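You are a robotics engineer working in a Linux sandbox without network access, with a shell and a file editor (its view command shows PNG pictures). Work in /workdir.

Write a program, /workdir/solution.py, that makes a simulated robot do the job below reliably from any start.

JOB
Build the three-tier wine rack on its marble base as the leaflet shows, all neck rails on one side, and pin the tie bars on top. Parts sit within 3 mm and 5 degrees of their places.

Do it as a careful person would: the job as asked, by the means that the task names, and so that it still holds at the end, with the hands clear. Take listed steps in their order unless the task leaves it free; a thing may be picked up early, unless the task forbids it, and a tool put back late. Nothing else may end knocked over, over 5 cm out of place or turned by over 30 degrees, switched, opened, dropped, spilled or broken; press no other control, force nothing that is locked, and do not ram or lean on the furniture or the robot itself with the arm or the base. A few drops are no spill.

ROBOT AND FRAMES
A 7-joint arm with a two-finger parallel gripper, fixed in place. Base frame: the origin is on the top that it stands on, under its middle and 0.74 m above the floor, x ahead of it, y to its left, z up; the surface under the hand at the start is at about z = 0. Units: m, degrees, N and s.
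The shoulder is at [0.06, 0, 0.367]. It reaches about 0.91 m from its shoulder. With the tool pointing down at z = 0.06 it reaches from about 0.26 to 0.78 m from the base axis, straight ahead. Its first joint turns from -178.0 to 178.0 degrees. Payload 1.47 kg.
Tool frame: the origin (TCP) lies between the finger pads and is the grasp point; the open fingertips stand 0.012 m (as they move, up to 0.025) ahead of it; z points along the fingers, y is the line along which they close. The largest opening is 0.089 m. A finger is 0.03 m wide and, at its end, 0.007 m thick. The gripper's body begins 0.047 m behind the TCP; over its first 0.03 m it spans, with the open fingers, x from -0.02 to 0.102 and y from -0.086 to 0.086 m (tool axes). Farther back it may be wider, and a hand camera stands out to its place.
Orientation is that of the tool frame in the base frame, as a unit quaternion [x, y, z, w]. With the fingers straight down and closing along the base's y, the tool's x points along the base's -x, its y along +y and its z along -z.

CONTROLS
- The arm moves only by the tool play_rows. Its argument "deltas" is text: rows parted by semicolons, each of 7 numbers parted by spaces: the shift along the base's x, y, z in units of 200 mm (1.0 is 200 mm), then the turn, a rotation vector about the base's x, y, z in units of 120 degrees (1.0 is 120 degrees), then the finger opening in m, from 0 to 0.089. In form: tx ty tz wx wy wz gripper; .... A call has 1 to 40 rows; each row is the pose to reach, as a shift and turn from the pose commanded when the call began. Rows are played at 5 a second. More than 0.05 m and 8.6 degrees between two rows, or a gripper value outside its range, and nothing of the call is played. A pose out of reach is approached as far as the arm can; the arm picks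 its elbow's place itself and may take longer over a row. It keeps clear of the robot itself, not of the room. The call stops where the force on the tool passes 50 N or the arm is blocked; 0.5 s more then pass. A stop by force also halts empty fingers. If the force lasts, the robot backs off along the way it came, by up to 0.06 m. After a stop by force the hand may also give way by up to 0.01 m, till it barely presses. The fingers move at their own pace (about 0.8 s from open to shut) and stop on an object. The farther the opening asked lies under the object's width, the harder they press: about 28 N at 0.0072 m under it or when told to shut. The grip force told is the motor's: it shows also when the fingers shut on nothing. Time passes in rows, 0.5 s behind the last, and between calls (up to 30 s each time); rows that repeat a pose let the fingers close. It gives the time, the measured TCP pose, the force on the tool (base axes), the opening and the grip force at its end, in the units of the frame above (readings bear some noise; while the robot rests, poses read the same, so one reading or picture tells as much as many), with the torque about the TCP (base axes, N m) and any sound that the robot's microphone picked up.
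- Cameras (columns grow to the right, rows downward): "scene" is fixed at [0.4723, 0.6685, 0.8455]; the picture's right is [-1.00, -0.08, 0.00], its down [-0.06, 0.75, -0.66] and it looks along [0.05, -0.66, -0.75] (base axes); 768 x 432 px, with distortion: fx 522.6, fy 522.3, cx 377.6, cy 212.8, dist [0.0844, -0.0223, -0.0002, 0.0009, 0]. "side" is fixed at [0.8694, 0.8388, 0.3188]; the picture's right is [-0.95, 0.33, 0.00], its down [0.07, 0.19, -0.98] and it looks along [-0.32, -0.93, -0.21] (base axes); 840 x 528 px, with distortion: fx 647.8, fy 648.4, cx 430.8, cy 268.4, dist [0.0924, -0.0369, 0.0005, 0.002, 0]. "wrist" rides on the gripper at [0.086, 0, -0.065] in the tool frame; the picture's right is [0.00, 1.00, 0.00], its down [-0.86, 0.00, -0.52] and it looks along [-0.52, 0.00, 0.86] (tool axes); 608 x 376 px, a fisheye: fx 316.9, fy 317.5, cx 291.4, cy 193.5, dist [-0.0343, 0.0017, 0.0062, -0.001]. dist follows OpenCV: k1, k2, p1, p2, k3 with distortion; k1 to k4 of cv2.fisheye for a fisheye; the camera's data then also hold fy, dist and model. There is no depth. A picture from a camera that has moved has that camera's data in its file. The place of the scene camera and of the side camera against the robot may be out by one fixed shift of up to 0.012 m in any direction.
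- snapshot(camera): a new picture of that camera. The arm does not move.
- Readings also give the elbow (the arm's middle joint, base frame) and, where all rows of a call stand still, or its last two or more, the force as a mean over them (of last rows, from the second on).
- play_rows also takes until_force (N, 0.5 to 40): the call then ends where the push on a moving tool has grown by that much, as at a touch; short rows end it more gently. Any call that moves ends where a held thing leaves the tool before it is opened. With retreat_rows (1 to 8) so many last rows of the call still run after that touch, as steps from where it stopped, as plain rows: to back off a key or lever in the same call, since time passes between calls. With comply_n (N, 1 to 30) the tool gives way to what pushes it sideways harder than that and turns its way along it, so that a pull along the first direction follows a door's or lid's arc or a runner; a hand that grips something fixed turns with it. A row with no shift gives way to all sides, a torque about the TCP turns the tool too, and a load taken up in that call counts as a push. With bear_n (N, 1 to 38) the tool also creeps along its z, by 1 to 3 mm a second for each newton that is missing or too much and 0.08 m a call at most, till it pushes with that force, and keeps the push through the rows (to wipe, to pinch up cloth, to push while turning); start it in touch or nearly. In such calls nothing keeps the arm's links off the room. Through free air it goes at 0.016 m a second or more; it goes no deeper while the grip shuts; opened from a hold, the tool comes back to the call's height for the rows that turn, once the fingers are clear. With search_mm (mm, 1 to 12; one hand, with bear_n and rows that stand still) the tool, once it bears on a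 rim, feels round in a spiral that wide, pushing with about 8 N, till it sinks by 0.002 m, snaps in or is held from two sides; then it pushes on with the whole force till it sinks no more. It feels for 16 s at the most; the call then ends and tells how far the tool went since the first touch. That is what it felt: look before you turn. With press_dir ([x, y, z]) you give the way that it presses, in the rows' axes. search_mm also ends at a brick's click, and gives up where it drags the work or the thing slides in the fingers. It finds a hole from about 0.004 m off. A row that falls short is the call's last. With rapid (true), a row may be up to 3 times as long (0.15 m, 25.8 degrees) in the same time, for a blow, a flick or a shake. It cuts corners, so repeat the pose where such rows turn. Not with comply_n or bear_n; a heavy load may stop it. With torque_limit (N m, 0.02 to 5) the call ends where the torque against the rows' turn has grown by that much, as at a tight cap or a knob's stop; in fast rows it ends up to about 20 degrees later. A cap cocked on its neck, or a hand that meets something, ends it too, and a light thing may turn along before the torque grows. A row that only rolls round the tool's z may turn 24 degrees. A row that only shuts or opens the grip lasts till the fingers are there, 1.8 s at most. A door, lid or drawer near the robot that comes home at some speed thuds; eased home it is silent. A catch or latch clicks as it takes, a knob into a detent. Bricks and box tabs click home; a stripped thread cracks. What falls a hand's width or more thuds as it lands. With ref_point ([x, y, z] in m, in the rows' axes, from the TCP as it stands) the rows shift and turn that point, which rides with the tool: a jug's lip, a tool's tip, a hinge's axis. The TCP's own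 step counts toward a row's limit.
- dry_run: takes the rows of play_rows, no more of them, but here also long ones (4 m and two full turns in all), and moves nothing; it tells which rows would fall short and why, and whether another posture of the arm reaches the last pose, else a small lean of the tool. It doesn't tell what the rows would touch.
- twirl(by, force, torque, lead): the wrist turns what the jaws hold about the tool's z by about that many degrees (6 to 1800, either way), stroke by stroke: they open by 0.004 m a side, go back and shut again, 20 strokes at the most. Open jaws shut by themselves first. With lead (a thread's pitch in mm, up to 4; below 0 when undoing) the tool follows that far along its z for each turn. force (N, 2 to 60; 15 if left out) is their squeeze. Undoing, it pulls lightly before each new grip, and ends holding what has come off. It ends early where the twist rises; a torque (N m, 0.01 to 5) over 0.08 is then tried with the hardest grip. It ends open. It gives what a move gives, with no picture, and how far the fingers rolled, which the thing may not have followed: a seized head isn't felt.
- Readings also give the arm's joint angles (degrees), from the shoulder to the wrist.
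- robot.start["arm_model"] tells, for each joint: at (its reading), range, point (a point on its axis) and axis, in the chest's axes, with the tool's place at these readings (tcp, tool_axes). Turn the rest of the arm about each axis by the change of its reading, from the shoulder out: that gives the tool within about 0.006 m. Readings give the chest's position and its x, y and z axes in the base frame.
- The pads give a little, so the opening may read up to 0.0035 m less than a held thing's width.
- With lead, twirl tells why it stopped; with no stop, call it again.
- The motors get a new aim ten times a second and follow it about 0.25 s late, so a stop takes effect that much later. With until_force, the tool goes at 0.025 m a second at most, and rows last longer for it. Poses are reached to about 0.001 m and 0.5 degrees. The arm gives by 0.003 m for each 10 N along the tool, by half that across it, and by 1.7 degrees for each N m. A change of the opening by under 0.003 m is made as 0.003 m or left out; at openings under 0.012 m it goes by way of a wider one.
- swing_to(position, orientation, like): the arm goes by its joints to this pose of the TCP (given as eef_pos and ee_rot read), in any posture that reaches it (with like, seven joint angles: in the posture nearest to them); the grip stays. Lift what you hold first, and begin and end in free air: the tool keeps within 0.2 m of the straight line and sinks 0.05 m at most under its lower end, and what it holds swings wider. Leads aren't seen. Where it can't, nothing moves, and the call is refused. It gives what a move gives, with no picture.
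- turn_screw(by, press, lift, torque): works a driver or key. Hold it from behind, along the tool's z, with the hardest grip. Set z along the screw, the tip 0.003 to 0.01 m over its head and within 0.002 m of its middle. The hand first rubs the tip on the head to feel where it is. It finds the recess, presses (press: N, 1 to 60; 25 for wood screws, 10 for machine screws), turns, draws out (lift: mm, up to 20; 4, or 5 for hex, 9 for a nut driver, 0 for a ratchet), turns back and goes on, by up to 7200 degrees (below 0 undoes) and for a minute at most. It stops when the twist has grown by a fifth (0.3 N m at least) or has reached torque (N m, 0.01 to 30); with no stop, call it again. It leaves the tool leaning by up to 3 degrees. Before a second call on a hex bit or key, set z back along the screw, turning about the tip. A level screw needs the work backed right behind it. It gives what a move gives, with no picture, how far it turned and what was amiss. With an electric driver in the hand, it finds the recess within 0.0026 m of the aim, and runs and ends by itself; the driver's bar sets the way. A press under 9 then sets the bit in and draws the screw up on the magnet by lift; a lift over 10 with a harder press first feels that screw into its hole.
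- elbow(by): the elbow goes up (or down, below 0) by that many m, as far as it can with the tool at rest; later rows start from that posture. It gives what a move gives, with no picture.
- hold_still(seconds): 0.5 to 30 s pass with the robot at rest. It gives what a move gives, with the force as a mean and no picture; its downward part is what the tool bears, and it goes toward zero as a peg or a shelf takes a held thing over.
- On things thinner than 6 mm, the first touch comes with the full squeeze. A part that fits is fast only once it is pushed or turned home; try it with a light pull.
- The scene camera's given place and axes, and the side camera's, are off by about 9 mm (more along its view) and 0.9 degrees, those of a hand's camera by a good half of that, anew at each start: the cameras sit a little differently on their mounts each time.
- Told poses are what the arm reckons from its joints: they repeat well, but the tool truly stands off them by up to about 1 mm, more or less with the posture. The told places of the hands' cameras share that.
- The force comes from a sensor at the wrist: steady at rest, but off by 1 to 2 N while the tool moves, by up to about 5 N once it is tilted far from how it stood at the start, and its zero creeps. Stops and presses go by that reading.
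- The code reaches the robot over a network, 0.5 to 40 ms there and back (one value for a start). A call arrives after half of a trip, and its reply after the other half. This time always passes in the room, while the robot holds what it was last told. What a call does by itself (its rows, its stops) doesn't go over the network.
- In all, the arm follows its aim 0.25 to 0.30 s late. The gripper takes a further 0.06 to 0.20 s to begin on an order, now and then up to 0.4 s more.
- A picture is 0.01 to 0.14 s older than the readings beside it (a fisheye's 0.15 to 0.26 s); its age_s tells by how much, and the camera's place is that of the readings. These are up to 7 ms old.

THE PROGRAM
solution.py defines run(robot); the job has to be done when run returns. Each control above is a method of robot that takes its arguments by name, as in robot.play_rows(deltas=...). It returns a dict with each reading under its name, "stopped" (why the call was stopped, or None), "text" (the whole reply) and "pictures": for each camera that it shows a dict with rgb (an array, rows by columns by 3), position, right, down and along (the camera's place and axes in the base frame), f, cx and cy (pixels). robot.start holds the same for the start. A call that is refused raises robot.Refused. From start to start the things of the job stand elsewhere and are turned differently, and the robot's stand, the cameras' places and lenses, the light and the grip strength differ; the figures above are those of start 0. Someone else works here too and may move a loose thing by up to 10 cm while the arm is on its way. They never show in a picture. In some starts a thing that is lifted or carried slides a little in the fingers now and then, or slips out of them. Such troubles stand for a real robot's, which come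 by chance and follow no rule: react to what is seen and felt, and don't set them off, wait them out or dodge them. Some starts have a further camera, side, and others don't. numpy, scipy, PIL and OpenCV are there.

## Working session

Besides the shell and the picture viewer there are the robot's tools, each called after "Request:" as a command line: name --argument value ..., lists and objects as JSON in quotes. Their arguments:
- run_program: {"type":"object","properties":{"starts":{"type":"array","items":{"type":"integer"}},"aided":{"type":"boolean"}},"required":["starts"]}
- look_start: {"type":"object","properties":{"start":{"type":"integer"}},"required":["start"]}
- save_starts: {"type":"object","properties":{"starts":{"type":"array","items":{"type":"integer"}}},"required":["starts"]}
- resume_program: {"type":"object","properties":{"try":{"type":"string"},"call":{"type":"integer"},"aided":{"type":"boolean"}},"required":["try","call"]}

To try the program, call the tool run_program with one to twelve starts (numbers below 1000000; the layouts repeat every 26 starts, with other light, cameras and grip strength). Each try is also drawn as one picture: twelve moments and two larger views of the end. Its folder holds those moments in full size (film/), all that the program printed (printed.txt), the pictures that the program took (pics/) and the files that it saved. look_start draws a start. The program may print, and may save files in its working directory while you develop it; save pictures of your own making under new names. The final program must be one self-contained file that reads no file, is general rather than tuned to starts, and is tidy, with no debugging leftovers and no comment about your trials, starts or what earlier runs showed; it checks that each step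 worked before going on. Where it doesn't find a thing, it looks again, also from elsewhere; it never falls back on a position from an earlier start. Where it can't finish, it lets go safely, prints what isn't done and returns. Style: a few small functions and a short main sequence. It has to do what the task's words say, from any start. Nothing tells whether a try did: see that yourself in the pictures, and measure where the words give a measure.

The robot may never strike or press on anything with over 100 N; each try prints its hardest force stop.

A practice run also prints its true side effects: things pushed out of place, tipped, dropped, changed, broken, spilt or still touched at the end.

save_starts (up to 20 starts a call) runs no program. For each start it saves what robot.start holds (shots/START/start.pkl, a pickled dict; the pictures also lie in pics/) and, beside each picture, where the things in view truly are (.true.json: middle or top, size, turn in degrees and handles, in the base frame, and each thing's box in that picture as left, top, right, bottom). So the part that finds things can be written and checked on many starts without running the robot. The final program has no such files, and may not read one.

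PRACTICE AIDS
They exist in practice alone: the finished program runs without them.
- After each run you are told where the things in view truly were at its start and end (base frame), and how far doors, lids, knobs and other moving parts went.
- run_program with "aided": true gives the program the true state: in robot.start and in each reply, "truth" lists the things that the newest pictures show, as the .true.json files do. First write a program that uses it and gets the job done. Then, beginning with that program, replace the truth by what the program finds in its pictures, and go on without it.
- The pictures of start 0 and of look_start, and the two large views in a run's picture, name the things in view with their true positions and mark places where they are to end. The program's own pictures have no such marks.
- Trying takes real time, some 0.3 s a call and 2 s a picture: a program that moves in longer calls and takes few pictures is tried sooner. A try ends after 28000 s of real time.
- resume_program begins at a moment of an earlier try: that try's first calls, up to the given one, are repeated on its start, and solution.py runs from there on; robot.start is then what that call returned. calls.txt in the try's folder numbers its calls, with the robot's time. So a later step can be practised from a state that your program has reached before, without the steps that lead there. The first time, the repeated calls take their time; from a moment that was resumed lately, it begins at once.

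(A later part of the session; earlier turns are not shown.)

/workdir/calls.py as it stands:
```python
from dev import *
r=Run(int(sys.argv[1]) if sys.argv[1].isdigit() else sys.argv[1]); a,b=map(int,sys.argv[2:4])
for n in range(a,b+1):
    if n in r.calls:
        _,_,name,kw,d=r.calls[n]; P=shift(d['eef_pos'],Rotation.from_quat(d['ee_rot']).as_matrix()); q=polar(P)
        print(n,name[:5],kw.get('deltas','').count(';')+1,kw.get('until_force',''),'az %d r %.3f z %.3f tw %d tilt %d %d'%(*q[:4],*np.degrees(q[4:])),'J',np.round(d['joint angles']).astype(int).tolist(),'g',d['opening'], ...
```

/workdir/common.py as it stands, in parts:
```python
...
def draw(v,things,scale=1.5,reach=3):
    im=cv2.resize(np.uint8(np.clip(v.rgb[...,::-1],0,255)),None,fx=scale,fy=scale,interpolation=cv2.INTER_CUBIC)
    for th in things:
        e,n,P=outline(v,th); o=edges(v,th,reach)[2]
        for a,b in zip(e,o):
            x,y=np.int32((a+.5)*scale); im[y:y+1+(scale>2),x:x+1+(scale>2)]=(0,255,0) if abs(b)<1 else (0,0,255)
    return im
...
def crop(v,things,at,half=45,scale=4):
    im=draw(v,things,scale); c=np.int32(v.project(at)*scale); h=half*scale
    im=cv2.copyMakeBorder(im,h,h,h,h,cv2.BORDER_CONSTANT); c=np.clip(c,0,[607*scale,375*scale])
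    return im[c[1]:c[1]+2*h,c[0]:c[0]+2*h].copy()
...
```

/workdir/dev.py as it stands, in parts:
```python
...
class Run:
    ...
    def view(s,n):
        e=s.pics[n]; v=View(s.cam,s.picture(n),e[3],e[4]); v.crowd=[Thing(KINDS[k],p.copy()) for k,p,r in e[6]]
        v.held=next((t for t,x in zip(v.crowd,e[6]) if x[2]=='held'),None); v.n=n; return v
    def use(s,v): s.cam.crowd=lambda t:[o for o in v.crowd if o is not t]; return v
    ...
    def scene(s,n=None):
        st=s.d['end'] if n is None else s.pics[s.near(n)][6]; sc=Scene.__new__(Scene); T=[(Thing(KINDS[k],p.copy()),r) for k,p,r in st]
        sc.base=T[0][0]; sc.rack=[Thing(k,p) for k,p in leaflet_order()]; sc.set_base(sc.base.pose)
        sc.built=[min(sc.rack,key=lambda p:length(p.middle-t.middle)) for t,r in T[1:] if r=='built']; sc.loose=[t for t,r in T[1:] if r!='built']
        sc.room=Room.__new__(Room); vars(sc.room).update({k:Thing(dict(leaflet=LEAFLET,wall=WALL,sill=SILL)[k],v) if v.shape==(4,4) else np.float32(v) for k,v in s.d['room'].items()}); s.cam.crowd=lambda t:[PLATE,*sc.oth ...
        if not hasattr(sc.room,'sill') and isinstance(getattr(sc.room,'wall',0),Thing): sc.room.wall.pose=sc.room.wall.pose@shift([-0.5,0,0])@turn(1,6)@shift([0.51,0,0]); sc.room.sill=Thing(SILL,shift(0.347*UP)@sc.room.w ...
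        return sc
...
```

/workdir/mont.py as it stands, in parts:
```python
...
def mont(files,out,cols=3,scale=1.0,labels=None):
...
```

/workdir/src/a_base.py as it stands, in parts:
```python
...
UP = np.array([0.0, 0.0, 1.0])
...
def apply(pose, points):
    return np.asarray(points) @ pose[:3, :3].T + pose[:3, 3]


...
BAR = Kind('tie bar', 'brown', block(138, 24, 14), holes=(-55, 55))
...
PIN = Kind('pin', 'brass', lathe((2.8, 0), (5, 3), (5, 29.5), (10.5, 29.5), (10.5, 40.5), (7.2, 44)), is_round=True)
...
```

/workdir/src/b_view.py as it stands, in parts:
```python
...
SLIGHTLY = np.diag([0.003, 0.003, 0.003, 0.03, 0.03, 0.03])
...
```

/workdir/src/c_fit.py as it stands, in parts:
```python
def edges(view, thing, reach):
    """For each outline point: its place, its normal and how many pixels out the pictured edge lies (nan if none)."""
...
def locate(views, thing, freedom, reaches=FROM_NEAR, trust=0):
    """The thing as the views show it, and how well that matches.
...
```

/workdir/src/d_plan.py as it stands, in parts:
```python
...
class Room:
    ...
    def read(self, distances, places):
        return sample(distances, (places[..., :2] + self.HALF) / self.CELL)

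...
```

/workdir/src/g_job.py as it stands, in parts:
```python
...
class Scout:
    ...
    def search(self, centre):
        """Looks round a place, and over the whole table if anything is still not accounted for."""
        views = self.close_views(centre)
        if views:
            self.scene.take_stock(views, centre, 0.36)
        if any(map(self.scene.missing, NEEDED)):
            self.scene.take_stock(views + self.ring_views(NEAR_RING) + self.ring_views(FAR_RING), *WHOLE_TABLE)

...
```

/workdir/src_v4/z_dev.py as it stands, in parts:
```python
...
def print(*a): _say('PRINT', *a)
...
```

Request:
run_program --starts '[286,287,288,289,290,291,292,293,294,295,296,297]'

```text
start 286: the program ran to its end; ended at 3684 s after 1400 calls; force stops 0; side effects: none; picture: runs/022_start286/film.png
truly, at the start (base frame, m): marble base middle [0.462, -0.002, 0.018], turned -139.0 degrees; neck rail middle [0.441, 0.267, 0.02], turned 24.0 degrees; belly rail middle [0.746, 0.135, 0.02], turned -156.0 degrees; rack post middle [0.384, -0.182, 0.053], turned -138.0 degrees; rack post middle [0.346, -0.217, 0.053], turned -138.0 degrees; rack post middle [0.307, -0.252, 0.053], turned -138.0 degrees; rack post middle [0.269, -0.287, 0.053], turned -138.0 degrees; neck rail middle [0.637, 0.244, 0.02], turned -120.0 degrees; belly rail middle [0.757, 0.026, 0.02], turned 49.0 degrees; rack post middle [0.419, -0.221, 0.053], turned -138.0 degrees; rack post middle [0.381, -0.255, 0.053], turned -138.0 degrees; rack post middle [0.342, -0.29, 0.053], turned -138.0 degrees; rack post middle [0.303, -0.325, 0.053], turned -138.0 degrees; neck rail middle [0.683, 0.184, 0.02], turned -138.0 degrees; belly rail middle [0.648, -0.24, 0.02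], turned 118.0 degrees; tie bar middle [0.14, -0.335, 0.007], turned 174.0 degrees
truly, at the end (base frame, m): marble base middle [0.462, -0.002, 0.018], turned -138.0 degrees; neck rail middle [0.604, 0.314, 0.02], turned -59.0 degrees; belly rail middle [0.499, -0.043, 0.04], turned -138.0 degrees; rack post middle [0.502, 0.108, 0.091], turned -141.0 degrees; rack post middle [0.576, 0.025, 0.091], turned 179.0 degrees; rack post middle [0.424, -0.111, 0.091], turned 26.0 degrees; rack post middle [0.394, -0.142, 0.011], turned -138.0 degrees; neck rail middle [0.427, 0.04, 0.142], turned -138.0 degrees; belly rail middle [0.5, -0.042, 0.142], turned -138.0 degrees; rack post middle [0.274, -0.213, 0.053], turned 42.0 degrees; rack post middle [0.35, -0.028, 0.091], turned -176.0 degrees; rack post middle [0.35, -0.028, 0.193], turned 42.0 degrees; rack post middle [0.235, -0.247, 0.053], turned -171.0 degrees; neck rail middle [0.426, 0.039, 0.04], turned -138.0 degrees; belly rail middle [0.518, 0.262, 0.118], turned -105.0 degrees; tie bar middle [0.17, 0.16, 0.015], turned 96.0 degrees
built 9 calls 1401 setbacks 12 CRASH

start 287: the program ran to its end; ended at 3348 s after 1194 calls; force stops 0; side effects: none; picture: runs/022_start287/film.png
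truly, at the start (base frame, m): marble base middle [0.416, -0.294, 0.018], turned 172.0 degrees; neck rail middle [0.728, -0.113, 0.02], turned -27.0 degrees; belly rail middle [0.711, -0.361, 0.02], turned 173.0 degrees; rack post middle [0.16, -0.324, 0.053], turned 161.0 degrees; rack post middle [0.111, -0.307, 0.053], turned 161.0 degrees; rack post middle [0.062, -0.289, 0.053], turned 161.0 degrees; rack post middle [0.013, -0.272, 0.053], turned 161.0 degrees; neck rail middle [0.747, -0.233, 0.02], turned 164.0 degrees; belly rail middle [0.699, -0.412, 0.02], turned 171.0 degrees; rack post middle [0.143, -0.373, 0.053], turned 161.0 degrees; rack post middle [0.094, -0.356, 0.053], turned 161.0 degrees; rack post middle [0.045, -0.338, 0.053], turned 161.0 degrees; rack post middle [-0.004, -0.321, 0.053], turned 161.0 degrees; neck rail middle [0.718, -0.311, 0.02], turned 175.0 degrees; belly rail middle [0.546, -0.469, 0.02], turned -15.0 degrees; tie bar middle [0.404, -0.131, 0.007], turned -33.0 degrees
truly, at the end (base frame, m): marble base middle [0.416, -0.294, 0.018], turned 172.0 degrees; neck rail middle [0.409, -0.348, 0.04], turned -8.0 degrees; belly rail middle [0.424, -0.239, 0.244], turned 172.0 degrees; rack post middle [0.323, -0.225, 0.193], turned 146.0 degrees; rack post middle [0.526, -0.254, 0.091], turned -142.0 degrees; rack post middle [0.51, -0.362, 0.091], turned 172.0 degrees; rack post middle [0.323, -0.226, 0.091], turned -144.0 degrees; neck rail middle [0.409, -0.348, 0.142], turned 172.0 degrees; belly rail middle [0.425, -0.239, 0.142], turned 172.0 degrees; rack post middle [0.525, -0.253, 0.193], turned -127.0 degrees; rack post middle [0.51, -0.361, 0.193], turned -173.0 degrees; rack post middle [0.308, -0.334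, 0.193], turned -173.0 degrees; rack post middle [0.308, -0.334, 0.091], turned -172.0 degrees; neck rail middle [0.409, -0.348, 0.244], turned 173.0 degrees; belly rail middle [0.424, -0.239, 0.04], turned -8.0 degrees; tie bar middle [0.518, -0.307, 0.271], turned -98.0 degrees
built 15 calls 1194 setbacks 21

start 288: the program ran to its end; ended at 938 s after 450 calls; force stops 0; side effects: none; picture: runs/022_start288/film.png
truly, at the start (base frame, m): marble base middle [0.416, -0.369, 0.018], turned 83.0 degrees; neck rail middle [0.472, -0.098, 0.02], turned 24.0 degrees; belly rail middle [0.676, -0.355, 0.02], turned 178.0 degrees; rack post middle [0.237, -0.351, 0.053], turned 178.0 degrees; rack post middle [0.185, -0.35, 0.053], turned 178.0 degrees; rack post middle [0.133, -0.349, 0.053], turned 178.0 degrees; rack post middle [0.081, -0.347, 0.053], turned 178.0 degrees; neck rail middle [0.695, -0.239, 0.02], turned -177.0 degrees; belly rail middle [0.657, -0.4, 0.02], turned -179.0 degrees; rack post middle [0.236, -0.403, 0.053], turned 178.0 degrees; rack post middle [0.184, -0.402, 0.053], turned 178.0 degrees; rack post middle [0.132, -0.401, 0.053], turned 178.0 degrees; rack post middle [0.08, -0.399, 0.053], turned 178.0 degrees; neck rail middle [0.706, -0.293, 0.02], turned 178.0 degrees; belly rail middle [0.707, -0.473, 0.02], turned -179.0 degrees; tie bar middle [0.192, -0.11, 0.007], turned 139.0 degrees
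truly, at the end (base frame, m): marble base middle [0.416, -0.369, 0.018], turned 83.0 degrees; neck rail middle [0.362, -0.362, 0.142], turned -97.0 degrees; belly rail middle [0.471, -0.375, 0.04], turned 83.0 degrees; rack post middle [0.458, -0.476, 0.091], turned 173.0 degrees; rack post middle [0.483, -0.274, 0.091], turned -171.0 degrees; rack post middle [0.375, -0.26, 0.193], turned -172.0 degrees; rack post middle [0.483, -0.274, 0.193], turned -127.0 degrees; neck rail middle [0.361, -0.362, 0.04], turned 83.0 degrees; belly rail middle [0.471, -0.375, 0.142], turned 83.0 degrees; rack post middle [0.349, -0.463, 0.091], turned 173.0 degrees; rack post middle [0.374, -0.261, 0.091], turned -172.0 degrees; rack post middle [0.349, -0.462, 0.193], turned 173.0 degrees; rack post middle [0.459, -0.476, 0.193], turned -141.0 degrees; neck rail middle [0.362, -0.362, 0.244], turned 83.0 degrees; belly rail middle [0.47, -0.375, 0.244], turned -97.0 degrees; tie bar middle [0.428, -0.267, 0.271], turned 173.0 degrees
built 20 calls 450 setbacks 2

start 289: the program ran to its end; ended at 1495 s after 627 calls; force stops 0; side effects: none; picture: runs/022_start289/film.png
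truly, at the start (base frame, m): marble base middle [0.13, 0.323, 0.018], turned -167.0 degrees; neck rail middle [0.056, 0.598, 0.02], turned 104.0 degrees; belly rail middle [0.278, 0.7, 0.02], turned -83.0 degrees; rack post middle [0.361, 0.131, 0.053], turned -46.0 degrees; rack post middle [0.397, 0.094, 0.053], turned -46.0 degrees; rack post middle [0.433, 0.057, 0.053], turned -46.0 degrees; rack post middle [0.47, 0.019, 0.053], turned -46.0 degrees; neck rail middle [0.165, 0.579, 0.02], turned -76.0 degrees; belly rail middle [0.343, 0.64, 0.02], turned -84.0 degrees; rack post middle [0.398, 0.167, 0.053], turned -46.0 degrees; rack post middle [0.434, 0.13, 0.053], turned -46.0 degrees; rack post middle [0.47, 0.093, 0.053], turned -46.0 degrees; rack post middle [0.507, 0.056, 0.053], turned -46.0 degrees; neck rail middle [0.231, 0.643, 0.02], turned -82.0 degrees; belly rail middle [0.391, 0.65, 0.02], turned -83.0 degrees; tie bar middle [0.173, 0.142, 0.007], turned -47.0 degrees
truly, at the end (base frame, m): marble base middle [0.13, 0.323, 0.018], turned -167.0 degrees; neck rail middle [0.119, 0.377, 0.04], turned 12.0 degrees; belly rail middle [0.142, 0.269, 0.142], turned -167.0 degrees; rack post middle [0.242, 0.291, 0.193], turned -18.0 degrees; rack post middle [0.218, 0.398, 0.193], turned 27.0 degrees; rack post middle [0.242, 0.291, 0.091], turned 13.0 degrees; rack post middle [0.043, 0.246, 0.091], turned 42.0 degrees; neck rail middle [0.118, 0.376, 0.244], turned -167.0 degrees; belly rail middle [0.142, 0.269, 0.04], turned -167.0 degrees; rack post middle [0.042, 0.247, 0.193], turned 12.0 degrees; rack post middle [0.019, 0.354, 0.193], turned 58.0 degrees; rack post middle [0.218, 0.398, 0.091], turned 27.0 degrees; rack post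 middle [0.019, 0.355, 0.091], turned 58.0 degrees; neck rail middle [0.118, 0.376, 0.142], turned -168.0 degrees; belly rail middle [0.143, 0.269, 0.244], turned -167.0 degrees; tie bar middle [0.032, 0.301, 0.271], turned 103.0 degrees
built 20 calls 627 setbacks 7

start 290: the program ran to its end; ended at 1594 s after 627 calls; force stops 0; side effects: none; picture: runs/022_start290/film.png
truly, at the start (base frame, m): marble base middle [0.51, 0.198, 0.018], turned 124.0 degrees; neck rail middle [0.723, 0.29, 0.02], turned -145.0 degrees; belly rail middle [0.782, 0.27, 0.02], turned -140.0 degrees; rack post middle [0.457, -0.12, 0.053], turned -138.0 degrees; rack post middle [0.419, -0.155, 0.053], turned -138.0 degrees; rack post middle [0.38, -0.19, 0.053], turned -138.0 degrees; rack post middle [0.342, -0.225, 0.053], turned -138.0 degrees; neck rail middle [0.707, 0.412, 0.02], turned 15.0 degrees; belly rail middle [0.87, 0.149, 0.02], turned -138.0 degrees; rack post middle [0.492, -0.159, 0.053], turned -138.0 degrees; rack post middle [0.454, -0.194, 0.053], turned -138.0 degrees; rack post middle [0.415, -0.229, 0.053], turned -138.0 degrees; rack post middle [0.377, -0.264, 0.053], turned -138.0 degrees; neck rail middle [0.849, 0.252, 0.02], turned 34.0 degrees; belly rail middle [0.653, -0.11, 0.02], turned -22.0 degrees; tie bar middle [0.385, 0.082, 0.007], turned -43.0 degrees
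truly, at the end (base frame, m): marble base middle [0.51, 0.198, 0.018], turned 124.0 degrees; neck rail middle [0.465, 0.167, 0.142], turned 124.0 degrees; belly rail middle [0.555, 0.229, 0.04], turned 124.0 degrees; rack post middle [0.522, 0.082, 0.091], turned 119.0 degrees; rack post middle [0.407, 0.25, 0.091], turned -100.0 degrees; rack post middle [0.613, 0.145, 0.193], turned -115.0 degrees; rack post middle [0.407, 0.25, 0.193], turned -69.0 degrees; neck rail middle [0.465, 0.167, 0.04], turned -56.0 degrees; belly rail middle [0.556, 0.229, 0.244], turned 125.0 degrees; rack post middle [0.498, 0.312, 0.193], turned -41.0 degrees; rack post middle [0.613, 0.145, 0.091], turned 142.0 degrees; rack post middle [0.499, 0.313, 0.091], turned -101.0 degrees; rack post middle [0.523, 0.083, 0.193], turned -100.0 degrees; neck rail middle [0.465, 0.167, 0.244], turned 124.0 degrees; belly rail middle [0.555, 0.229, 0.142], turned -56.0 degrees; tie bar middle [0.568, 0.114, 0.271], turned 35.0 degrees
built 20 calls 627 setbacks 6

start 291: the program ran to its end; ended at 1407 s after 568 calls; force stops 0; side effects: none; picture: runs/022_start291/film.png
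truly, at the start (base frame, m): marble base middle [0.444, -0.305, 0.018], turned 178.0 degrees; neck rail middle [0.715, -0.27, 0.02], turned 165.0 degrees; belly rail middle [0.741, -0.396, 0.02], turned 172.0 degrees; rack post middle [0.264, -0.404, 0.053], turned 176.0 degrees; rack post middle [0.212, -0.4, 0.053], turned 176.0 degrees; rack post middle [0.161, -0.397, 0.053], turned 176.0 degrees; rack post middle [0.109, -0.393, 0.053], turned 176.0 degrees; neck rail middle [0.694, -0.077, 0.02], turned 20.0 degrees; belly rail middle [0.701, -0.458, 0.02], turned 178.0 degrees; rack post middle [0.261, -0.456, 0.053], turned 176.0 degrees; rack post middle [0.209, -0.452, 0.053], turned 176.0 degrees; rack post middle [0.157, -0.449, 0.053], turned 176.0 degrees; rack post middle [0.105, -0.445, 0.053], turned 176.0 degrees; neck rail middle [0.786, -0.345, 0.02], turned 175.0 degrees; belly rail middle [0.709, -0.503, 0.02], turned 176.0 degrees; tie bar middle [0.281, -0.066, 0.007], turned 86.0 degrees
truly, at the end (base frame, m): marble base middle [0.444, -0.305, 0.018], turned 178.0 degrees; neck rail middle [0.442, -0.361, 0.04], turned 177.0 degrees; belly rail middle [0.446, -0.251, 0.04], turned 177.0 degrees; rack post middle [0.544, -0.366, 0.091], turned -168.0 degrees; rack post middle [0.34, -0.357, 0.091], turned 177.0 degrees; rack post middle [0.345, -0.247, 0.193], turned -102.0 degrees; rack post middle [0.543, -0.366, 0.193], turned -138.0 degrees; neck rail middle [0.442, -0.361, 0.142], turned -3.0 degrees; belly rail middle [0.446, -0.251, 0.244], turned -3.0 degrees; rack post middle [0.548, -0.255, 0.091], turned -168.0 degrees; rack post middle [0.345, -0.246, 0.091], turned 177.0 degrees; rack post middle [0.548, -0.255, 0.193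], turned -167.0 degrees; rack post middle [0.34, -0.357, 0.193], turned -152.0 degrees; neck rail middle [0.442, -0.361, 0.244], turned 178.0 degrees; belly rail middle [0.447, -0.251, 0.142], turned 177.0 degrees; tie bar middle [0.547, -0.311, 0.271], turned 88.0 degrees
built 20 calls 568 setbacks 3

start 292: the program ran to its end; ended at 1511 s after 619 calls; force stops 1, the hardest at 50 N; side effects: none; picture: runs/022_start292/film.png
truly, at the start (base frame, m): marble base middle [0.421, -0.326, 0.018], turned -91.0 degrees; neck rail middle [0.763, -0.098, 0.02], turned 163.0 degrees; belly rail middle [0.665, 0.101, 0.02], turned 3.0 degrees; rack post middle [0.226, -0.262, 0.053], turned -179.0 degrees; rack post middle [0.174, -0.263, 0.053], turned -179.0 degrees; rack post middle [0.122, -0.263, 0.053], turned -179.0 degrees; rack post middle [0.07, -0.264, 0.053], turned -179.0 degrees; neck rail middle [0.469, -0.045, 0.02], turned -103.0 degrees; belly rail middle [0.711, -0.282, 0.02], turned -174.0 degrees; rack post middle [0.227, -0.314, 0.053], turned -179.0 degrees; rack post middle [0.175, -0.315, 0.053], turned -179.0 degrees; rack post middle [0.123, -0.315, 0.053], turned -179.0 degrees; rack post middle [0.071, -0.316, 0.053], turned -179.0 degrees; neck rail middle [0.7, -0.2, 0.02], turned 179.0 degrees; belly rail middle [0.761, -0.342, 0.02], turned -168.0 degrees; tie bar middle [0.158, -0.092, 0.007], turned -88.0 degrees
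truly, at the end (base frame, m): marble base middle [0.421, -0.326, 0.018], turned -91.0 degrees; neck rail middle [0.366, -0.325, 0.142], turned 88.0 degrees; belly rail middle [0.476, -0.328, 0.142], turned -91.0 degrees; rack post middle [0.363, -0.427, 0.091], turned 163.0 degrees; rack post middle [0.368, -0.223, 0.091], turned 151.0 degrees; rack post middle [0.474, -0.43, 0.193], turned 178.0 degrees; rack post middle [0.368, -0.223, 0.193], turned -120.0 degrees; neck rail middle [0.366, -0.324, 0.244], turned 89.0 degrees; belly rail middle [0.476, -0.327, 0.244], turned 89.0 degrees; rack post middle [0.479, -0.226, 0.193], turned -147.0 degrees; rack post middle [0.474, -0.43, 0.091], turned 178.0 degrees; rack post middle [0.478, -0.226, 0.091], turned -167.0 degrees; rack post middle [0.363, -0.427, 0.193], turned -152.0 degrees; neck rail middle [0.365, -0.324, 0.04], turned 89.0 degrees; belly rail middle [0.476, -0.328, 0.04], turned 89.0 degrees; tie bar middle [0.418, -0.427, 0.271], turned -1.0 degrees
built 20 calls 619 setbacks 6

start 293: the program ran to its end; ended at 957 s after 446 calls; force stops 0; side effects: none; picture: runs/022_start293/film.png
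truly, at the start (base frame, m): marble base middle [0.407, -0.162, 0.018], turned -176.0 degrees; neck rail middle [0.665, 0.035, 0.02], turned 155.0 degrees; belly rail middle [0.699, -0.251, 0.02], turned 178.0 degrees; rack post middle [0.175, -0.243, 0.053], turned -179.0 degrees; rack post middle [0.123, -0.244, 0.053], turned -179.0 degrees; rack post middle [0.071, -0.246, 0.053], turned -179.0 degrees; rack post middle [0.019, -0.247, 0.053], turned -179.0 degrees; neck rail middle [0.698, -0.125, 0.02], turned 164.0 degrees; belly rail middle [0.71, -0.299, 0.02], turned 177.0 degrees; rack post middle [0.176, -0.295, 0.053], turned -179.0 degrees; rack post middle [0.124, -0.296, 0.053], turned -179.0 degrees; rack post middle [0.072, -0.298, 0.053], turned -179.0 degrees; rack post middle [0.02, -0.299, 0.053], turned -179.0 degrees; neck rail middle [0.698, -0.202, 0.02], turned 175.0 degrees; belly rail middle [0.695, -0.396, 0.02], turned 178.0 degrees; tie bar middle [0.188, -0.062, 0.007], turned -48.0 degrees
truly, at the end (base frame, m): marble base middle [0.407, -0.162, 0.018], turned -176.0 degrees; neck rail middle [0.403, -0.108, 0.142], turned -176.0 degrees; belly rail middle [0.411, -0.216, 0.244], turned -176.0 degrees; rack post middle [0.309, -0.225, 0.091], turned -176.0 degrees; rack post middle [0.512, -0.21, 0.091], turned -161.0 degrees; rack post middle [0.513, -0.209, 0.193], turned -117.0 degrees; rack post middle [0.504, -0.1, 0.193], turned -56.0 degrees; neck rail middle [0.403, -0.107, 0.04], turned -176.0 degrees; belly rail middle [0.411, -0.217, 0.04], turned -176.0 degrees; rack post middle [0.301, -0.115, 0.091], turned -161.0 degrees; rack post middle [0.505, -0.1, 0.091], turned -146.0 degrees; rack post middle [0.309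, -0.224, 0.193], turned -131.0 degrees; rack post middle [0.301, -0.115, 0.193], turned -71.0 degrees; neck rail middle [0.403, -0.107, 0.244], turned -176.0 degrees; belly rail middle [0.411, -0.217, 0.142], turned -176.0 degrees; tie bar middle [0.304, -0.169, 0.271], turned -86.0 degrees
built 20 calls 446 setbacks 3

start 294: the program ran to its end; ended at 1815 s after 727 calls; force stops 0; side effects: none; picture: runs/022_start294/film.png
truly, at the start (base frame, m): marble base middle [0.488, -0.07, 0.018], turned 102.0 degrees; neck rail middle [0.768, -0.004, 0.02], turned -173.0 degrees; belly rail middle [0.773, -0.157, 0.02], turned -170.0 degrees; rack post middle [0.366, -0.224, 0.053], turned -168.0 degrees; rack post middle [0.315, -0.235, 0.053], turned -168.0 degrees; rack post middle [0.264, -0.245, 0.053], turned -168.0 degrees; rack post middle [0.213, -0.255, 0.053], turned -168.0 degrees; neck rail middle [0.79, -0.092, 0.02], turned -164.0 degrees; belly rail middle [0.801, -0.216, 0.02], turned -171.0 degrees; rack post middle [0.376, -0.275, 0.053], turned -168.0 degrees; rack post middle [0.325, -0.285, 0.053], turned -168.0 degrees; rack post middle [0.274, -0.296, 0.053], turned -168.0 degrees; rack post middle [0.223, -0.306, 0.053], turned -168.0 degrees; neck rail middle [0.706, 0.135, 0.02], turned -144.0 degrees; belly rail middle [0.768, -0.281, 0.02], turned -175.0 degrees; tie bar middle [0.267, 0.002, 0.007], turned -68.0 degrees
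truly, at the end (base frame, m): marble base middle [0.488, -0.07, 0.018], turned 102.0 degrees; neck rail middle [0.434, -0.082, 0.04], turned 102.0 degrees; belly rail middle [0.541, -0.058, 0.04], turned 102.0 degrees; rack post middle [0.563, -0.158, 0.091], turned -153.0 degrees; rack post middle [0.521, 0.041, 0.091], turned -123.0 degrees; rack post middle [0.564, -0.159, 0.193], turned -153.0 degrees; rack post middle [0.413, 0.018, 0.193], turned -108.0 degrees; neck rail middle [0.435, -0.082, 0.244], turned 102.0 degrees; belly rail middle [0.542, -0.058, 0.244], turned 102.0 degrees; rack post middle [0.455, -0.182, 0.091], turned -153.0 degrees; rack post middle [0.413, 0.018, 0.091], turned -141.0 degrees; rack post middle [0.456, -0.182, 0.193], turned -152.0 degrees; rack post middle [0.521, 0.041, 0.193], turned -89.0 degrees; neck rail middle [0.434, -0.082, 0.142], turned 102.0 degrees; belly rail middle [0.543, -0.059, 0.142], turned 102.0 degrees; tie bar middle [0.467, 0.029, 0.271], turned 12.0 degrees
built 20 calls 727 setbacks 8

start 295: the program ran to its end; ended at 3537 s after 1329 calls; force stops 0; side effects: wr pin1 on the floor; picture: runs/022_start295/film.png
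truly, at the start (base frame, m): marble base middle [0.549, 0.076, 0.018], turned -12.0 degrees; neck rail middle [0.342, 0.329, 0.02], turned 22.0 degrees; belly rail middle [0.721, 0.28, 0.02], turned -131.0 degrees; rack post middle [0.419, -0.095, 0.053], turned -128.0 degrees; rack post middle [0.387, -0.136, 0.053], turned -128.0 degrees; rack post middle [0.355, -0.177, 0.053], turned -128.0 degrees; rack post middle [0.323, -0.218, 0.053], turned -128.0 degrees; neck rail middle [0.609, 0.388, 0.02], turned -106.0 degrees; belly rail middle [0.818, 0.299, 0.02], turned 53.0 degrees; rack post middle [0.46, -0.128, 0.053], turned -128.0 degrees; rack post middle [0.428, -0.168, 0.053], turned -128.0 degrees; rack post middle [0.396, -0.209, 0.053], turned -128.0 degrees; rack post middle [0.364, -0.25, 0.053], turned -128.0 degrees; neck rail middle [0.699, 0.342, 0.02], turned -135.0 degrees; belly rail middle [0.827, 0.217, 0.02], turned -122.0 degrees; tie bar middle [0.201, 0.032, 0.007], turned 132.0 degrees
truly, at the end (base frame, m): marble base middle [0.549, 0.076, 0.018], turned -12.0 degrees; neck rail middle [0.538, 0.022, 0.142], turned -13.0 degrees; belly rail middle [0.561, 0.129, 0.04], turned 167.0 degrees; rack post middle [0.661, 0.108, 0.091], turned -117.0 degrees; rack post middle [0.461, 0.151, 0.091], turned -118.0 degrees; rack post middle [0.439, 0.044, 0.193], turned -133.0 degrees; rack post middle [0.462, 0.152, 0.193], turned 8.0 degrees; neck rail middle [0.537, 0.022, 0.04], turned 167.0 degrees; belly rail middle [0.562, 0.13, 0.244], turned -12.0 degrees; rack post middle [0.637, -0.001, 0.091], turned -133.0 degrees; rack post middle [0.438, 0.044, 0.091], turned -133.0 degrees; rack post middle [0.637, 0.0, 0.193], turned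 -135.0 degrees; rack post middle [0.661, 0.107, 0.193], turned -72.0 degrees; neck rail middle [0.538, 0.022, 0.244], turned -12.0 degrees; belly rail middle [0.561, 0.129, 0.142], turned 167.0 degrees; tie bar middle [0.649, 0.054, 0.271], turned -103.0 degrees
built 18 calls 1329 setbacks 24

start 296: the program ran to its end; ended at 3023 s after 1048 calls; force stops 0; side effects: none; picture: runs/022_start296/film.png
truly, at the start (base frame, m): marble base middle [0.496, -0.146, 0.018], turned 112.0 degrees; neck rail middle [0.616, 0.114, 0.02], turned 30.0 degrees; belly rail middle [0.794, -0.211, 0.02], turned -171.0 degrees; rack post middle [0.35, -0.289, 0.053], turned -175.0 degrees; rack post middle [0.298, -0.293, 0.053], turned -175.0 degrees; rack post middle [0.246, -0.298, 0.053], turned -175.0 degrees; rack post middle [0.194, -0.302, 0.053], turned -175.0 degrees; neck rail middle [0.804, -0.037, 0.02], turned -163.0 degrees; belly rail middle [0.85, -0.242, 0.02], turned -170.0 degrees; rack post middle [0.354, -0.34, 0.053], turned -175.0 degrees; rack post middle [0.303, -0.345, 0.053], turned -175.0 degrees; rack post middle [0.251, -0.35, 0.053], turned -175.0 degrees; rack post middle [0.199, -0.354, 0.053], turned -175.0 degrees; neck rail middle [0.814, -0.125, 0.02], turned 174.0 degrees; belly rail middle [0.701, -0.329, 0.02], turned 16.0 degrees; tie bar middle [0.276, -0.077, 0.007], turned -171.0 degrees
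truly, at the end (base frame, m): marble base middle [0.496, -0.146, 0.018], turned 112.0 degrees; neck rail middle [0.446, -0.167, 0.04], turned -68.0 degrees; belly rail middle [0.469, -0.131, 0.04], turned -64.0 degrees; rack post middle [0.199, -0.353, 0.053], turned 87.0 degrees; rack post middle [0.261, -0.13, 0.024], turned 116.0 degrees; rack post middle [0.336, -0.32, 0.041], turned 73.0 degrees; rack post middle [0.439, -0.245, 0.068], turned -69.0 degrees; neck rail middle [0.353, -0.202, 0.031], turned 112.0 degrees; belly rail middle [0.343, -0.173, 0.048], turned -64.0 degrees; rack post middle [0.443, -0.276, 0.057], turned 44.0 degrees; rack post middle [0.363, -0.087, 0.038], turned -13.0 degrees; rack post middle [0.315, 0.042, 0.011], turned -69.0 degrees; rack post middle [0.468, -0.068, 0.031], turned 35.0 degrees; neck rail middle [0.247, -0.247, 0.033], turned 112.0 degrees; belly rail middle [0.547, -0.125, 0.04], turned -68.0 degrees; tie bar middle [0.186, -0.093, 0.012], turned -139.0 degrees
built 2 calls 1048 setbacks 20

start 297: the program ran to its end; ended at 1796 s after 711 calls; force stops 0; side effects: none; picture: runs/022_start297/film.png
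truly, at the start (base frame, m): marble base middle [0.403, -0.124, 0.018], turned 2.0 degrees; neck rail middle [0.729, -0.034, 0.02], turned 44.0 degrees; belly rail middle [0.752, -0.288, 0.02], turned -180.0 degrees; rack post middle [0.256, -0.438, 0.053], turned 167.0 degrees; rack post middle [0.205, -0.426, 0.053], turned 167.0 degrees; rack post middle [0.154, -0.414, 0.053], turned 167.0 degrees; rack post middle [0.104, -0.402, 0.053], turned 167.0 degrees; neck rail middle [0.738, -0.168, 0.02], turned 176.0 degrees; belly rail middle [0.716, -0.338, 0.02], turned -175.0 degrees; rack post middle [0.244, -0.488, 0.053], turned 167.0 degrees; rack post middle [0.193, -0.476, 0.053], turned 167.0 degrees; rack post middle [0.143, -0.465, 0.053], turned 167.0 degrees; rack post middle [0.092, -0.453, 0.053], turned 167.0 degrees; neck rail middle [0.691, -0.241, 0.02], turned -177.0 degrees; belly rail middle [0.788, -0.411, 0.02], turned 172.0 degrees; tie bar middle [0.137, -0.152, 0.007], turned 173.0 degrees
truly, at the end (base frame, m): marble base middle [0.403, -0.124, 0.018], turned 2.0 degrees; neck rail middle [0.402, -0.07, 0.142], turned 2.0 degrees; belly rail middle [0.404, -0.179, 0.04], turned -178.0 degrees; rack post middle [0.303, -0.183, 0.091], turned -178.0 degrees; rack post middle [0.503, -0.066, 0.091], turned -148.0 degrees; rack post middle [0.507, -0.175, 0.091], turned 98.0 degrees; rack post middle [0.299, -0.074, 0.193], turned -117.0 degrees; neck rail middle [0.401, -0.07, 0.244], turned -178.0 degrees; belly rail middle [0.405, -0.18, 0.244], turned -178.0 degrees; rack post middle [0.299, -0.074, 0.091], turned -148.0 degrees; rack post middle [0.506, -0.176, 0.193], turned 139.0 degrees; rack post middle [0.303, -0.183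, 0.193], turned -178.0 degrees; rack post middle [0.504, -0.067, 0.193], turned -117.0 degrees; neck rail middle [0.401, -0.07, 0.04], turned -178.0 degrees; belly rail middle [0.405, -0.18, 0.142], turned -178.0 degrees; tie bar middle [0.302, -0.128, 0.271], turned 92.0 degrees
built 20 calls 711 setbacks 8
```

```bash
cd /workdir && cat o1.txt o2.txt; cat ev.py; cat > ev.py <<'E'
import sys,glob,re
for a in sys.argv[1:]:
    s,*rg=a.split(':'); lo,hi=map(int,rg) if rg else (0,9999)
    f=sorted(glob.glob(f'runs/*start{s}/trace.txt'))[-1]; out=[]; L=open(f).read().split('\n')
    for i,l in enumerate(L):
        if not re.search(r'PRINT|TESTDROP|stock|PARK|DRAG|LIMBER|SLIDE|FREE|RACK',l) or not l[:4].strip().isdigit(): continue
        n=int(l[:4]); t=l[12:].strip()
        if not lo<=n<=hi or (n<45 and 'stock' in t and 'missing [] fallen []' in t): continue
        if t.startswith('PARK') and ' pick' not in L[i+1]: continue
        t=re.sub(r'\.\d+','',t).replace("'",'')
        for x,y in [('PRINT Setback: the','!'),('PRINT ',''),(' out of the fingers',''),(' rail',''),('tie ',''),('missing [] ',''),('fallen []',''),(' views;',''),('is not where it was','gone'),('could not be gripped','nogrip'),('TESTDROP','DROP'),('fallen ','')]: t=t.replace(x,y)
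        t=re.sub(r' \d+s$','',t); t=re.sub(r', \[-?\d+, .*\]\)',')',t) if 'DRAG' in t else t
        out.append('%d %s'%(n,t[:150]))
    print('==',s); print(' | '.join(out))
E
python3 ev.py 296:0:700
```

```text
234 0 ti1.7 72s
209 1 P(be@2) P(be@2) 248s
236 2 be1.7 P(be@2) ti1.8 453s
237 3 ti3.8 P(ti@2) ti1.7 357s
212 4 ne1.7 P(ne@2) be2.6 P(be@2) 570s
213 5 be1.5 P(ne@2) be2.2 P(be@2) be2.0 P(be@2) ti1.7 749s
240 6 ti1.6 ti2.8 P(ti@15) 434s
215 7 P(ti@2) ti2.7 P(ti@2) 265s
216 8 P(be@2) ti1.6 ti1.7 313s
217 9 be1.8 P(be@2) be1.9 P(be@2) ti2.5 P(ti@2) 306s
218 10 be1.9 P(be@2) be1.7 P(be@2) 261s
219 11 be2.1 P(be@2) ti2.3 P(ti@2) 398s
220 12 P(be@2) ti1.9 P(ti@2) 326s
221 13 ti1.6 P(ti@2) be1.5 53s
222 14 P(be@2) ti1.7 87s
223 15 be1.9 P(be@2) 255s
224 16 ne1.5 be1.5 P(be@2) be2.0 P(be@2) 641s
225 17 be2.2 P(be@2) P(ti@2) 517s
226 18 be1.9 gap3 ti2.1 652s
227 19 gap2 gap3 844s
228 20 P(be@2) 305s
229 21 P(be@2) P(be@2) 281s
230 22 P(ne@2) be1.6 P(be@2) 235s
231 23 P(ne@2) be2.3 P(be@2) ti2.0 P(ti@2) 459s
232 24 ti3.3 P(ti@2) 256s
233 25 P(pi@2) P(ti@2) 259s
import sys,glob,re
for a in sys.argv[1:]:
    d=sorted(glob.glob(f'runs/*start{a}/trace.txt'))[-1]; print('==',a); seen={}
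    for l in open(d):
        if re.search('PRINT|PARK|LIMBER|SLIDE|RACK|FREE|TESTDROP|DRAG',l) or ('stock' in l and 'missing [] fallen []' not in l):
            t=l[11:].strip().replace('PRINT ','').replace('Setback: ','! '); key=re.sub(r'\.\d| \d+s$','',t)
            key=re.sub(r'\d(?=[ )])','',key); seen[key]=seen.get(key,0)+1
            if seen[key]<=(3 if 'slipped' in t or 'TEST' in t else 1): print(l[:4].strip(),re.sub(r'(?<=\d)\.\d','',t).replace(' out of the fingers','').replace("'",'')[:130],end=' | ')
    print()
== 296
70 PARK belly (794 -210 20) | 78 ! belly nogrip. | 89 stock 3  | 89 PARK belly (850 -241 20) | 109 PARK belly (838 -180 20) | 182 DROP post b (46 -6 139) | 184 ! post slipped. | 191 stock 3 [(post, (428 -45 31))] | 201 DROP post b (-28 73 143) | 203 ! post slipped. | 210 stock 3 [(post, (428 -45 31)), (post, (428 -255 11))] | 210 PARK post (428 -255 11) | 227 PARK post (431 79 11) | 255 DROP post b (-75 168 147) | 257 ! post slipped. | 264 stock 3 [(post, (428 -44 31)), (post, (428 -280 17))] | 264 PARK post (428 -280 17) | 473 LIMBER [-61, 37, 82, 98, 141, -78, -173] | 561 RACK 20 -> [0, 1, 2, 3, 4, 5, 6, 7, 8, 9, 10, 11, 12, 13, 15, 17, 18, 19] | 576 ! bar is not seen in its place. | 583 RACK 19 -> [0, 1, 2, 3, 4, 5, 6, 7, 8, 9, 10, 11, 12, 13, 18, 19] | 583 stock 3 missing [bar] [(bar, (796 -89 12)), (pin, (765 -134 8))] | 601 RACK 16 -> [1] | 601 stock 10 missing [neck, belly, bar, post, pin] [(bar, (796 -89 12)), (pin, (765 -134 8))] | 601 !re is no neck that can be taken. | 610 stock 3 missing [post holder, neck, belly, bar, post, pin] [(bar, (797 -89 12)), (pin, (765 -134 8))] | 626 RACK 1 -> [0, 1] | 626 stock 10 missing [post holder, neck, belly, bar, post, pin] [(bar, (797 -89 12)), (pin, (765 -134 8)), (neck, (-106 -210 20)), (post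, (468 -68 31)), ( | 626 PARK belly (469 -131 40) | 632 ! belly nogrip. | 639 stock 3 missing [post holder, post, pin] [(bar, (797 -89 12)), (pin, (765 -133 8)), (neck, (-106 -210 20)), (post, (468 -68 31)), (post, (334 -320 39) | 654 stock 10 missing [post, pin] [(bar, (797 -89 12)), (pin, (765 -133 8)), (post, (468 -67 31)), (post, (334 -320 39)), (bar, (185 -93 12)), (post, (315  | 654 PARK post (548 -185 57) | 672 PARK belly (341 -178 50) | 675 ! belly gone. | 686 stock 3 missing [neck, belly, post, pin] [(bar, (797 -89 12)), (pin, (765 -133 8)), (post, (468 -67 31)), (post, (334 -320 39)), (bar, (185 -93 12)), 
```

```bash
cd /workdir && grep -v "   fit" runs/022_start296/trace.txt | awk '$1>=455 && $1<=602' | cut -c1-5,13-165 | grep -v -E "place$|INSTALL"; cat > t21.py <<'E'
from dry import *
np.set_printoptions(suppress=True)
r=Run(296)
ns=[n for n in r.pics if 548<n<=561]
sc=r.scene(ns[-1]); V=[r.view(n) for n in ns[-3:]]
for p in sc.built[12:]:
    seen,score=locate(V,p,SLIGHTLY/2,trust=3); print(p.kind.name,round(score,2),((seen.middle-p.middle)*1000).round(1),[len(edges(v,p,3)[2]) for v in V])
mont([draw(r.use(v),v.crowd[13:21],1) for v in V],'v/a.png',3,labels=ns[-3:])
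E
python3 t21.py
```

```text
 457    play_rows 15    (533.9 -240.8 294.2) F [0.5, -0.2, 3.7] T [-0.03, 0.18, -0.01] g 0.0241 
 457    let go; on base (-102.0 0.3 271.2) gave (0.7 0.3 -2.2)
 461  pick tie bar (275.7 -76.5 7.0) up 1.00 cost 1.38 pitch 0 tip (0.0 -0.0 5.0) open 0.039 aside ['(-20.0 -34.6 35.0)'] az -19 r 0.23 z 0.03 tw 28
 473  LIMBER [-61.0, 37.9, 82.2, 98.4, 141.7, -78.6, -173.8]
 481    now [-7.1, -17.2, -0.2, 130.3, -0.2, 35.7, 0.1]
 485    play_rows 15    (457.7 -52.2 293.8) F [1.0, -0.6, 3.9] T [0.09, -0.07, -0.02] g 0.0241 
 485    let go; on base (101.5 0.5 270.8) gave (0.0 0.2 -1.8)
 489  pick pin (525.9 -454.8 22.0) up 1.00 cost 0.47 pitch 0 tip (-0.0 -0.0 32.0) open 0.036 aside [] az -44 r 0.65 z 0.06 tw 0
 500    play_rows 15    (482.0 -261.8 305.1) F [1.0, -0.7, 2.6] T [-0.03, 0.12, 0.0] g 0.0204 
 500    let go; on base (-102.0 56.3 270.1) gave (0.3 0.8 -1.6)
 504  pick pin (123.1 -438.5 22.0) up 1.00 cost 0.49 pitch 0 tip (-0.0 0.0 32.0) open 0.036 aside [] az -81 r 0.44 z 0.06 tw -5
 518    play_rows 15   thud, thud (584.8 -220.6 306.2) F [1.2, -1.0, 3.7] T [-0.01, 0.09, 0.0] g 0.0204 
 518    let go; on base (-102.2 -54.6 271.2) gave (0.7 0.0 -2.7)
 522  pick pin (104.0 -382.1 22.0) up 1.00 cost 0.58 pitch 0 tip (-0.0 0.0 32.0) open 0.036 aside [] az -83 r 0.38 z 0.06 tw -3
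 533    play_rows 15    (407.0 -73.0 305.1) F [0.5, 0.1, 3.1] T [0.03, 0.12, 0.01] g 0.0204 
 533    let go; on base (101.2 55.2 270.1) gave (0.8 0.4 -1.6)
 537  pick pin (227.3 -180.3 22.0) up 1.00 cost 0.75 pitch 10 tip (-0.4 0.4 34.0) open 0.036 aside [] az -47 r 0.25 z 0.06 tw 2
 550    play_rows 15    (512.2 -31.9 307.0) F [0.4, 0.1, 3.0] T [-0.03, 0.11, 0.0] g 0.0204 
 550    let go; on base (101.8 -54.3 270.3) gave (-0.0 0.1 -1.9)
 561  RACK 20 -> [0, 1, 2, 3, 4, 5, 6, 7, 8, 9, 10, 11, 12, 13, 15, 17, 18, 19]
 561  pick tie bar (530.7 -235.8 271.5) up 1.00 cost 0.25 pitch 0 tip (0.0 0.0 -10.0) open 0.039 aside [] az -26 r 0.53 z 0.28 tw 42
 572    play_rows 15    (533.8 -241.4 282.4) F [0.1, -0.6, 6.6] T [0.17, -0.17, -0.02] g 0.0237 
 572    let go; on base (-102.5 0.5 274.4) gave (0.6 0.9 -5.4)
 574    play_rows    thud (533.6 -241.8 283.0) F [0.1, 0.0, 0.9] T [-0.03, 0.07, 0.0] g 0.0356 
 576 PRINT Setback: the tie bar is not seen in its place.
 583  RACK 19 -> [0, 1, 2, 3, 4, 5, 6, 7, 8, 9, 10, 11, 12, 13, 18, 19]
 583  stock 3 views; missing ['tie bar'] fallen [('tie bar', '(796.8 -89.1 12.0)'), ('pin', '(765.2 -134.0 8.8)')] 12s
 601  RACK 16 -> [1]
 601  stock 10 views; missing ['neck rail', 'belly rail', 'tie bar', 'post', 'pin'] fallen [('tie bar', '(796.9 -89.2 12.0)'), ('pin', '(765.3 -134.1 8.8)')] 
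 601 PRINT Setback: there is no neck rail that can be taken.
neck rail 0.8 [-0.3 -1.   0.1] [261, 234, 247]
belly rail 0.92 [-0.8 -0.4  0.2] [236, 231, 262]
tie bar 0.26 [-1.1  0.8 -0.5] [162, 156, 131]
tie bar 0.9 [ 0.  -0.4  0.3] [95, 89, 195]
pin 0.3 [ 0.1 -0.1  0. ] [53, 43, 37]
pin 0.8 [-0.6 -0.5  0.1] [32, 60, 33]
pin 0.86 [ 0.3 -0.6  0.1] [25, 37, 48]
pin 0.94 [-0.1 -0.2  0.3] [38, 0, 59]
```

View /workdir/v/a.png

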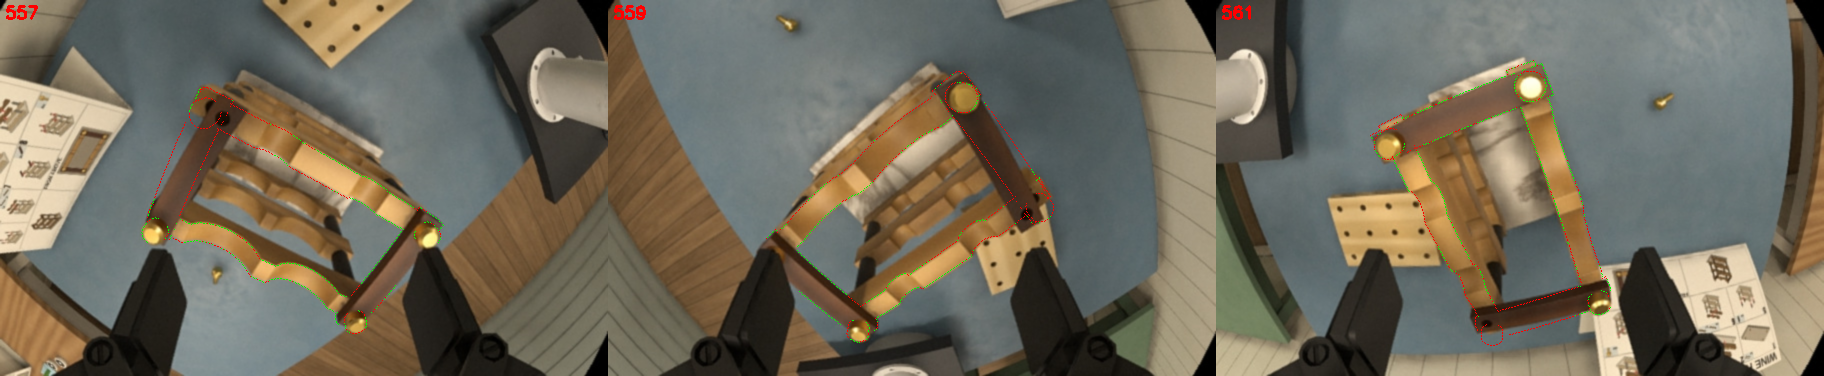

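```bash
cd /workdir && awk '$1>=497 && $1<=522' runs/022_start296/trace.txt | cut -c1-5,13-165 | grep -v -E "place$|INSTALL"; python3 calls.py 296 512 521 | cut -c1-120; cat > t21.py <<'E'
from dry import *
np.set_printoptions(suppress=True)
r=Run(296)
ns=[n for n in r.pics if 500<n<=522]; V=[r.view(n) for n in ns]; V=[V[0]]+V[-2:]
mont([crop(r.use(v),[t for t in v.crowd if t.kind in (PIN,BAR)],apply(v.tool,UP*0.04),150,2) for v in V],'v/a.png',3,labels=[v.n for v in V])
E
python3 t21.py
```

```text
 498    fit pin HELD (-0.8 0.7 -0.4) [ 0.1  0.1 -0. ] m 0.26>0.73
 498    fit marble base  (-0.3 0.4 -0.0) [-0.  -0.   0.2] m 0.82>0.81
 500    play_rows 15    (482.0 -261.8 305.1) F [1.0, -0.7, 2.6] T [-0.03, 0.12, 0.0] g 0.0204 
 500    let go; on base (-102.0 56.3 270.1) gave (0.3 0.8 -1.6)
 504    fit pin  (-0.5 1.4 -0.3) [0.1 0.  0. ] m 0.09>0.76
 504  pick pin (123.1 -438.5 22.0) up 1.00 cost 0.49 pitch 0 tip (-0.0 0.0 32.0) open 0.036 aside [] az -81 r 0.44 z 0.06 tw -5
 509    fit pin  (-1.0 -0.4 0.0) [-0. -0. -0.] m 0.41>0.65
 516    fit pin HELD (-0.6 -0.1 0.3) [-0.  -0.3  0. ] m 0.45>0.48
 516    fit marble base  (-0.5 0.6 -0.0) [-0.  -0.   0.1] m 0.84>0.84
 518    play_rows 15   thud, thud (584.8 -220.6 306.2) F [1.2, -1.0, 3.7] T [-0.01, 0.09, 0.0] g 0.0204 
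 518    let go; on base (-102.2 -54.6 271.2) gave (0.7 0.0 -2.7)
 522    fit pin  (-0.1 0.8 -0.1) [0.1 0.  0. ] m 0.31>0.47
 522  pick pin (104.0 -382.1 22.0) up 1.00 cost 0.58 pitch 0 tip (-0.0 0.0 32.0) open 0.036 aside [] az -83 r 0.38 z 0.06 tw -3
512 play_ 3  az -81 r 0.442 z 0.058 tw -5 tilt 0 0 J [-76, 28, -5, 134, 9, 19, -1] g 0.0204  
513 play_ 9  az -81 r 0.442 z 0.157 tw -5 tilt 0 0 J [-72, 12, -10, 134, 4, 34, 2] g 0.0204  
514 play_ 22  az -22 r 0.569 z 0.350 tw 0 tilt 0 0 J [-37, 19, 17, 90, -6, 72, 4] g 0.0204  
515 play_ 1  az -22 r 0.569 z 0.350 tw 0 tilt 0 0 J [-37, 19, 17, 90, -6, 72, 4] g 0.0204  
517 play_ 3  az -22 r 0.569 z 0.340 tw 0 tilt 0 0 J [-37, 20, 17, 90, -6, 71, 4] g 0.0204  
518 play_ 21 15 az -22 r 0.569 z 0.306 tw 0 tilt 0 0 J [-39, 21, 19, 94, -7, 66, 5] g 0.0204  
519 play_ 3  az -22 r 0.569 z 0.306 tw 0 tilt 0 0 J [-39, 21, 19, 94, -7, 66, 5] g 0.0204  
520 play_ 3  az -22 r 0.569 z 0.306 tw 0 tilt 0 0 J [-39, 21, 19, 94, -7, 66, 5] g 0.0331  
521 play_ 4  az -22 r 0.569 z 0.328 tw 0 tilt 0 0 J [-38, 20, 19, 92, -6, 69, 5] g 0.0331  
```

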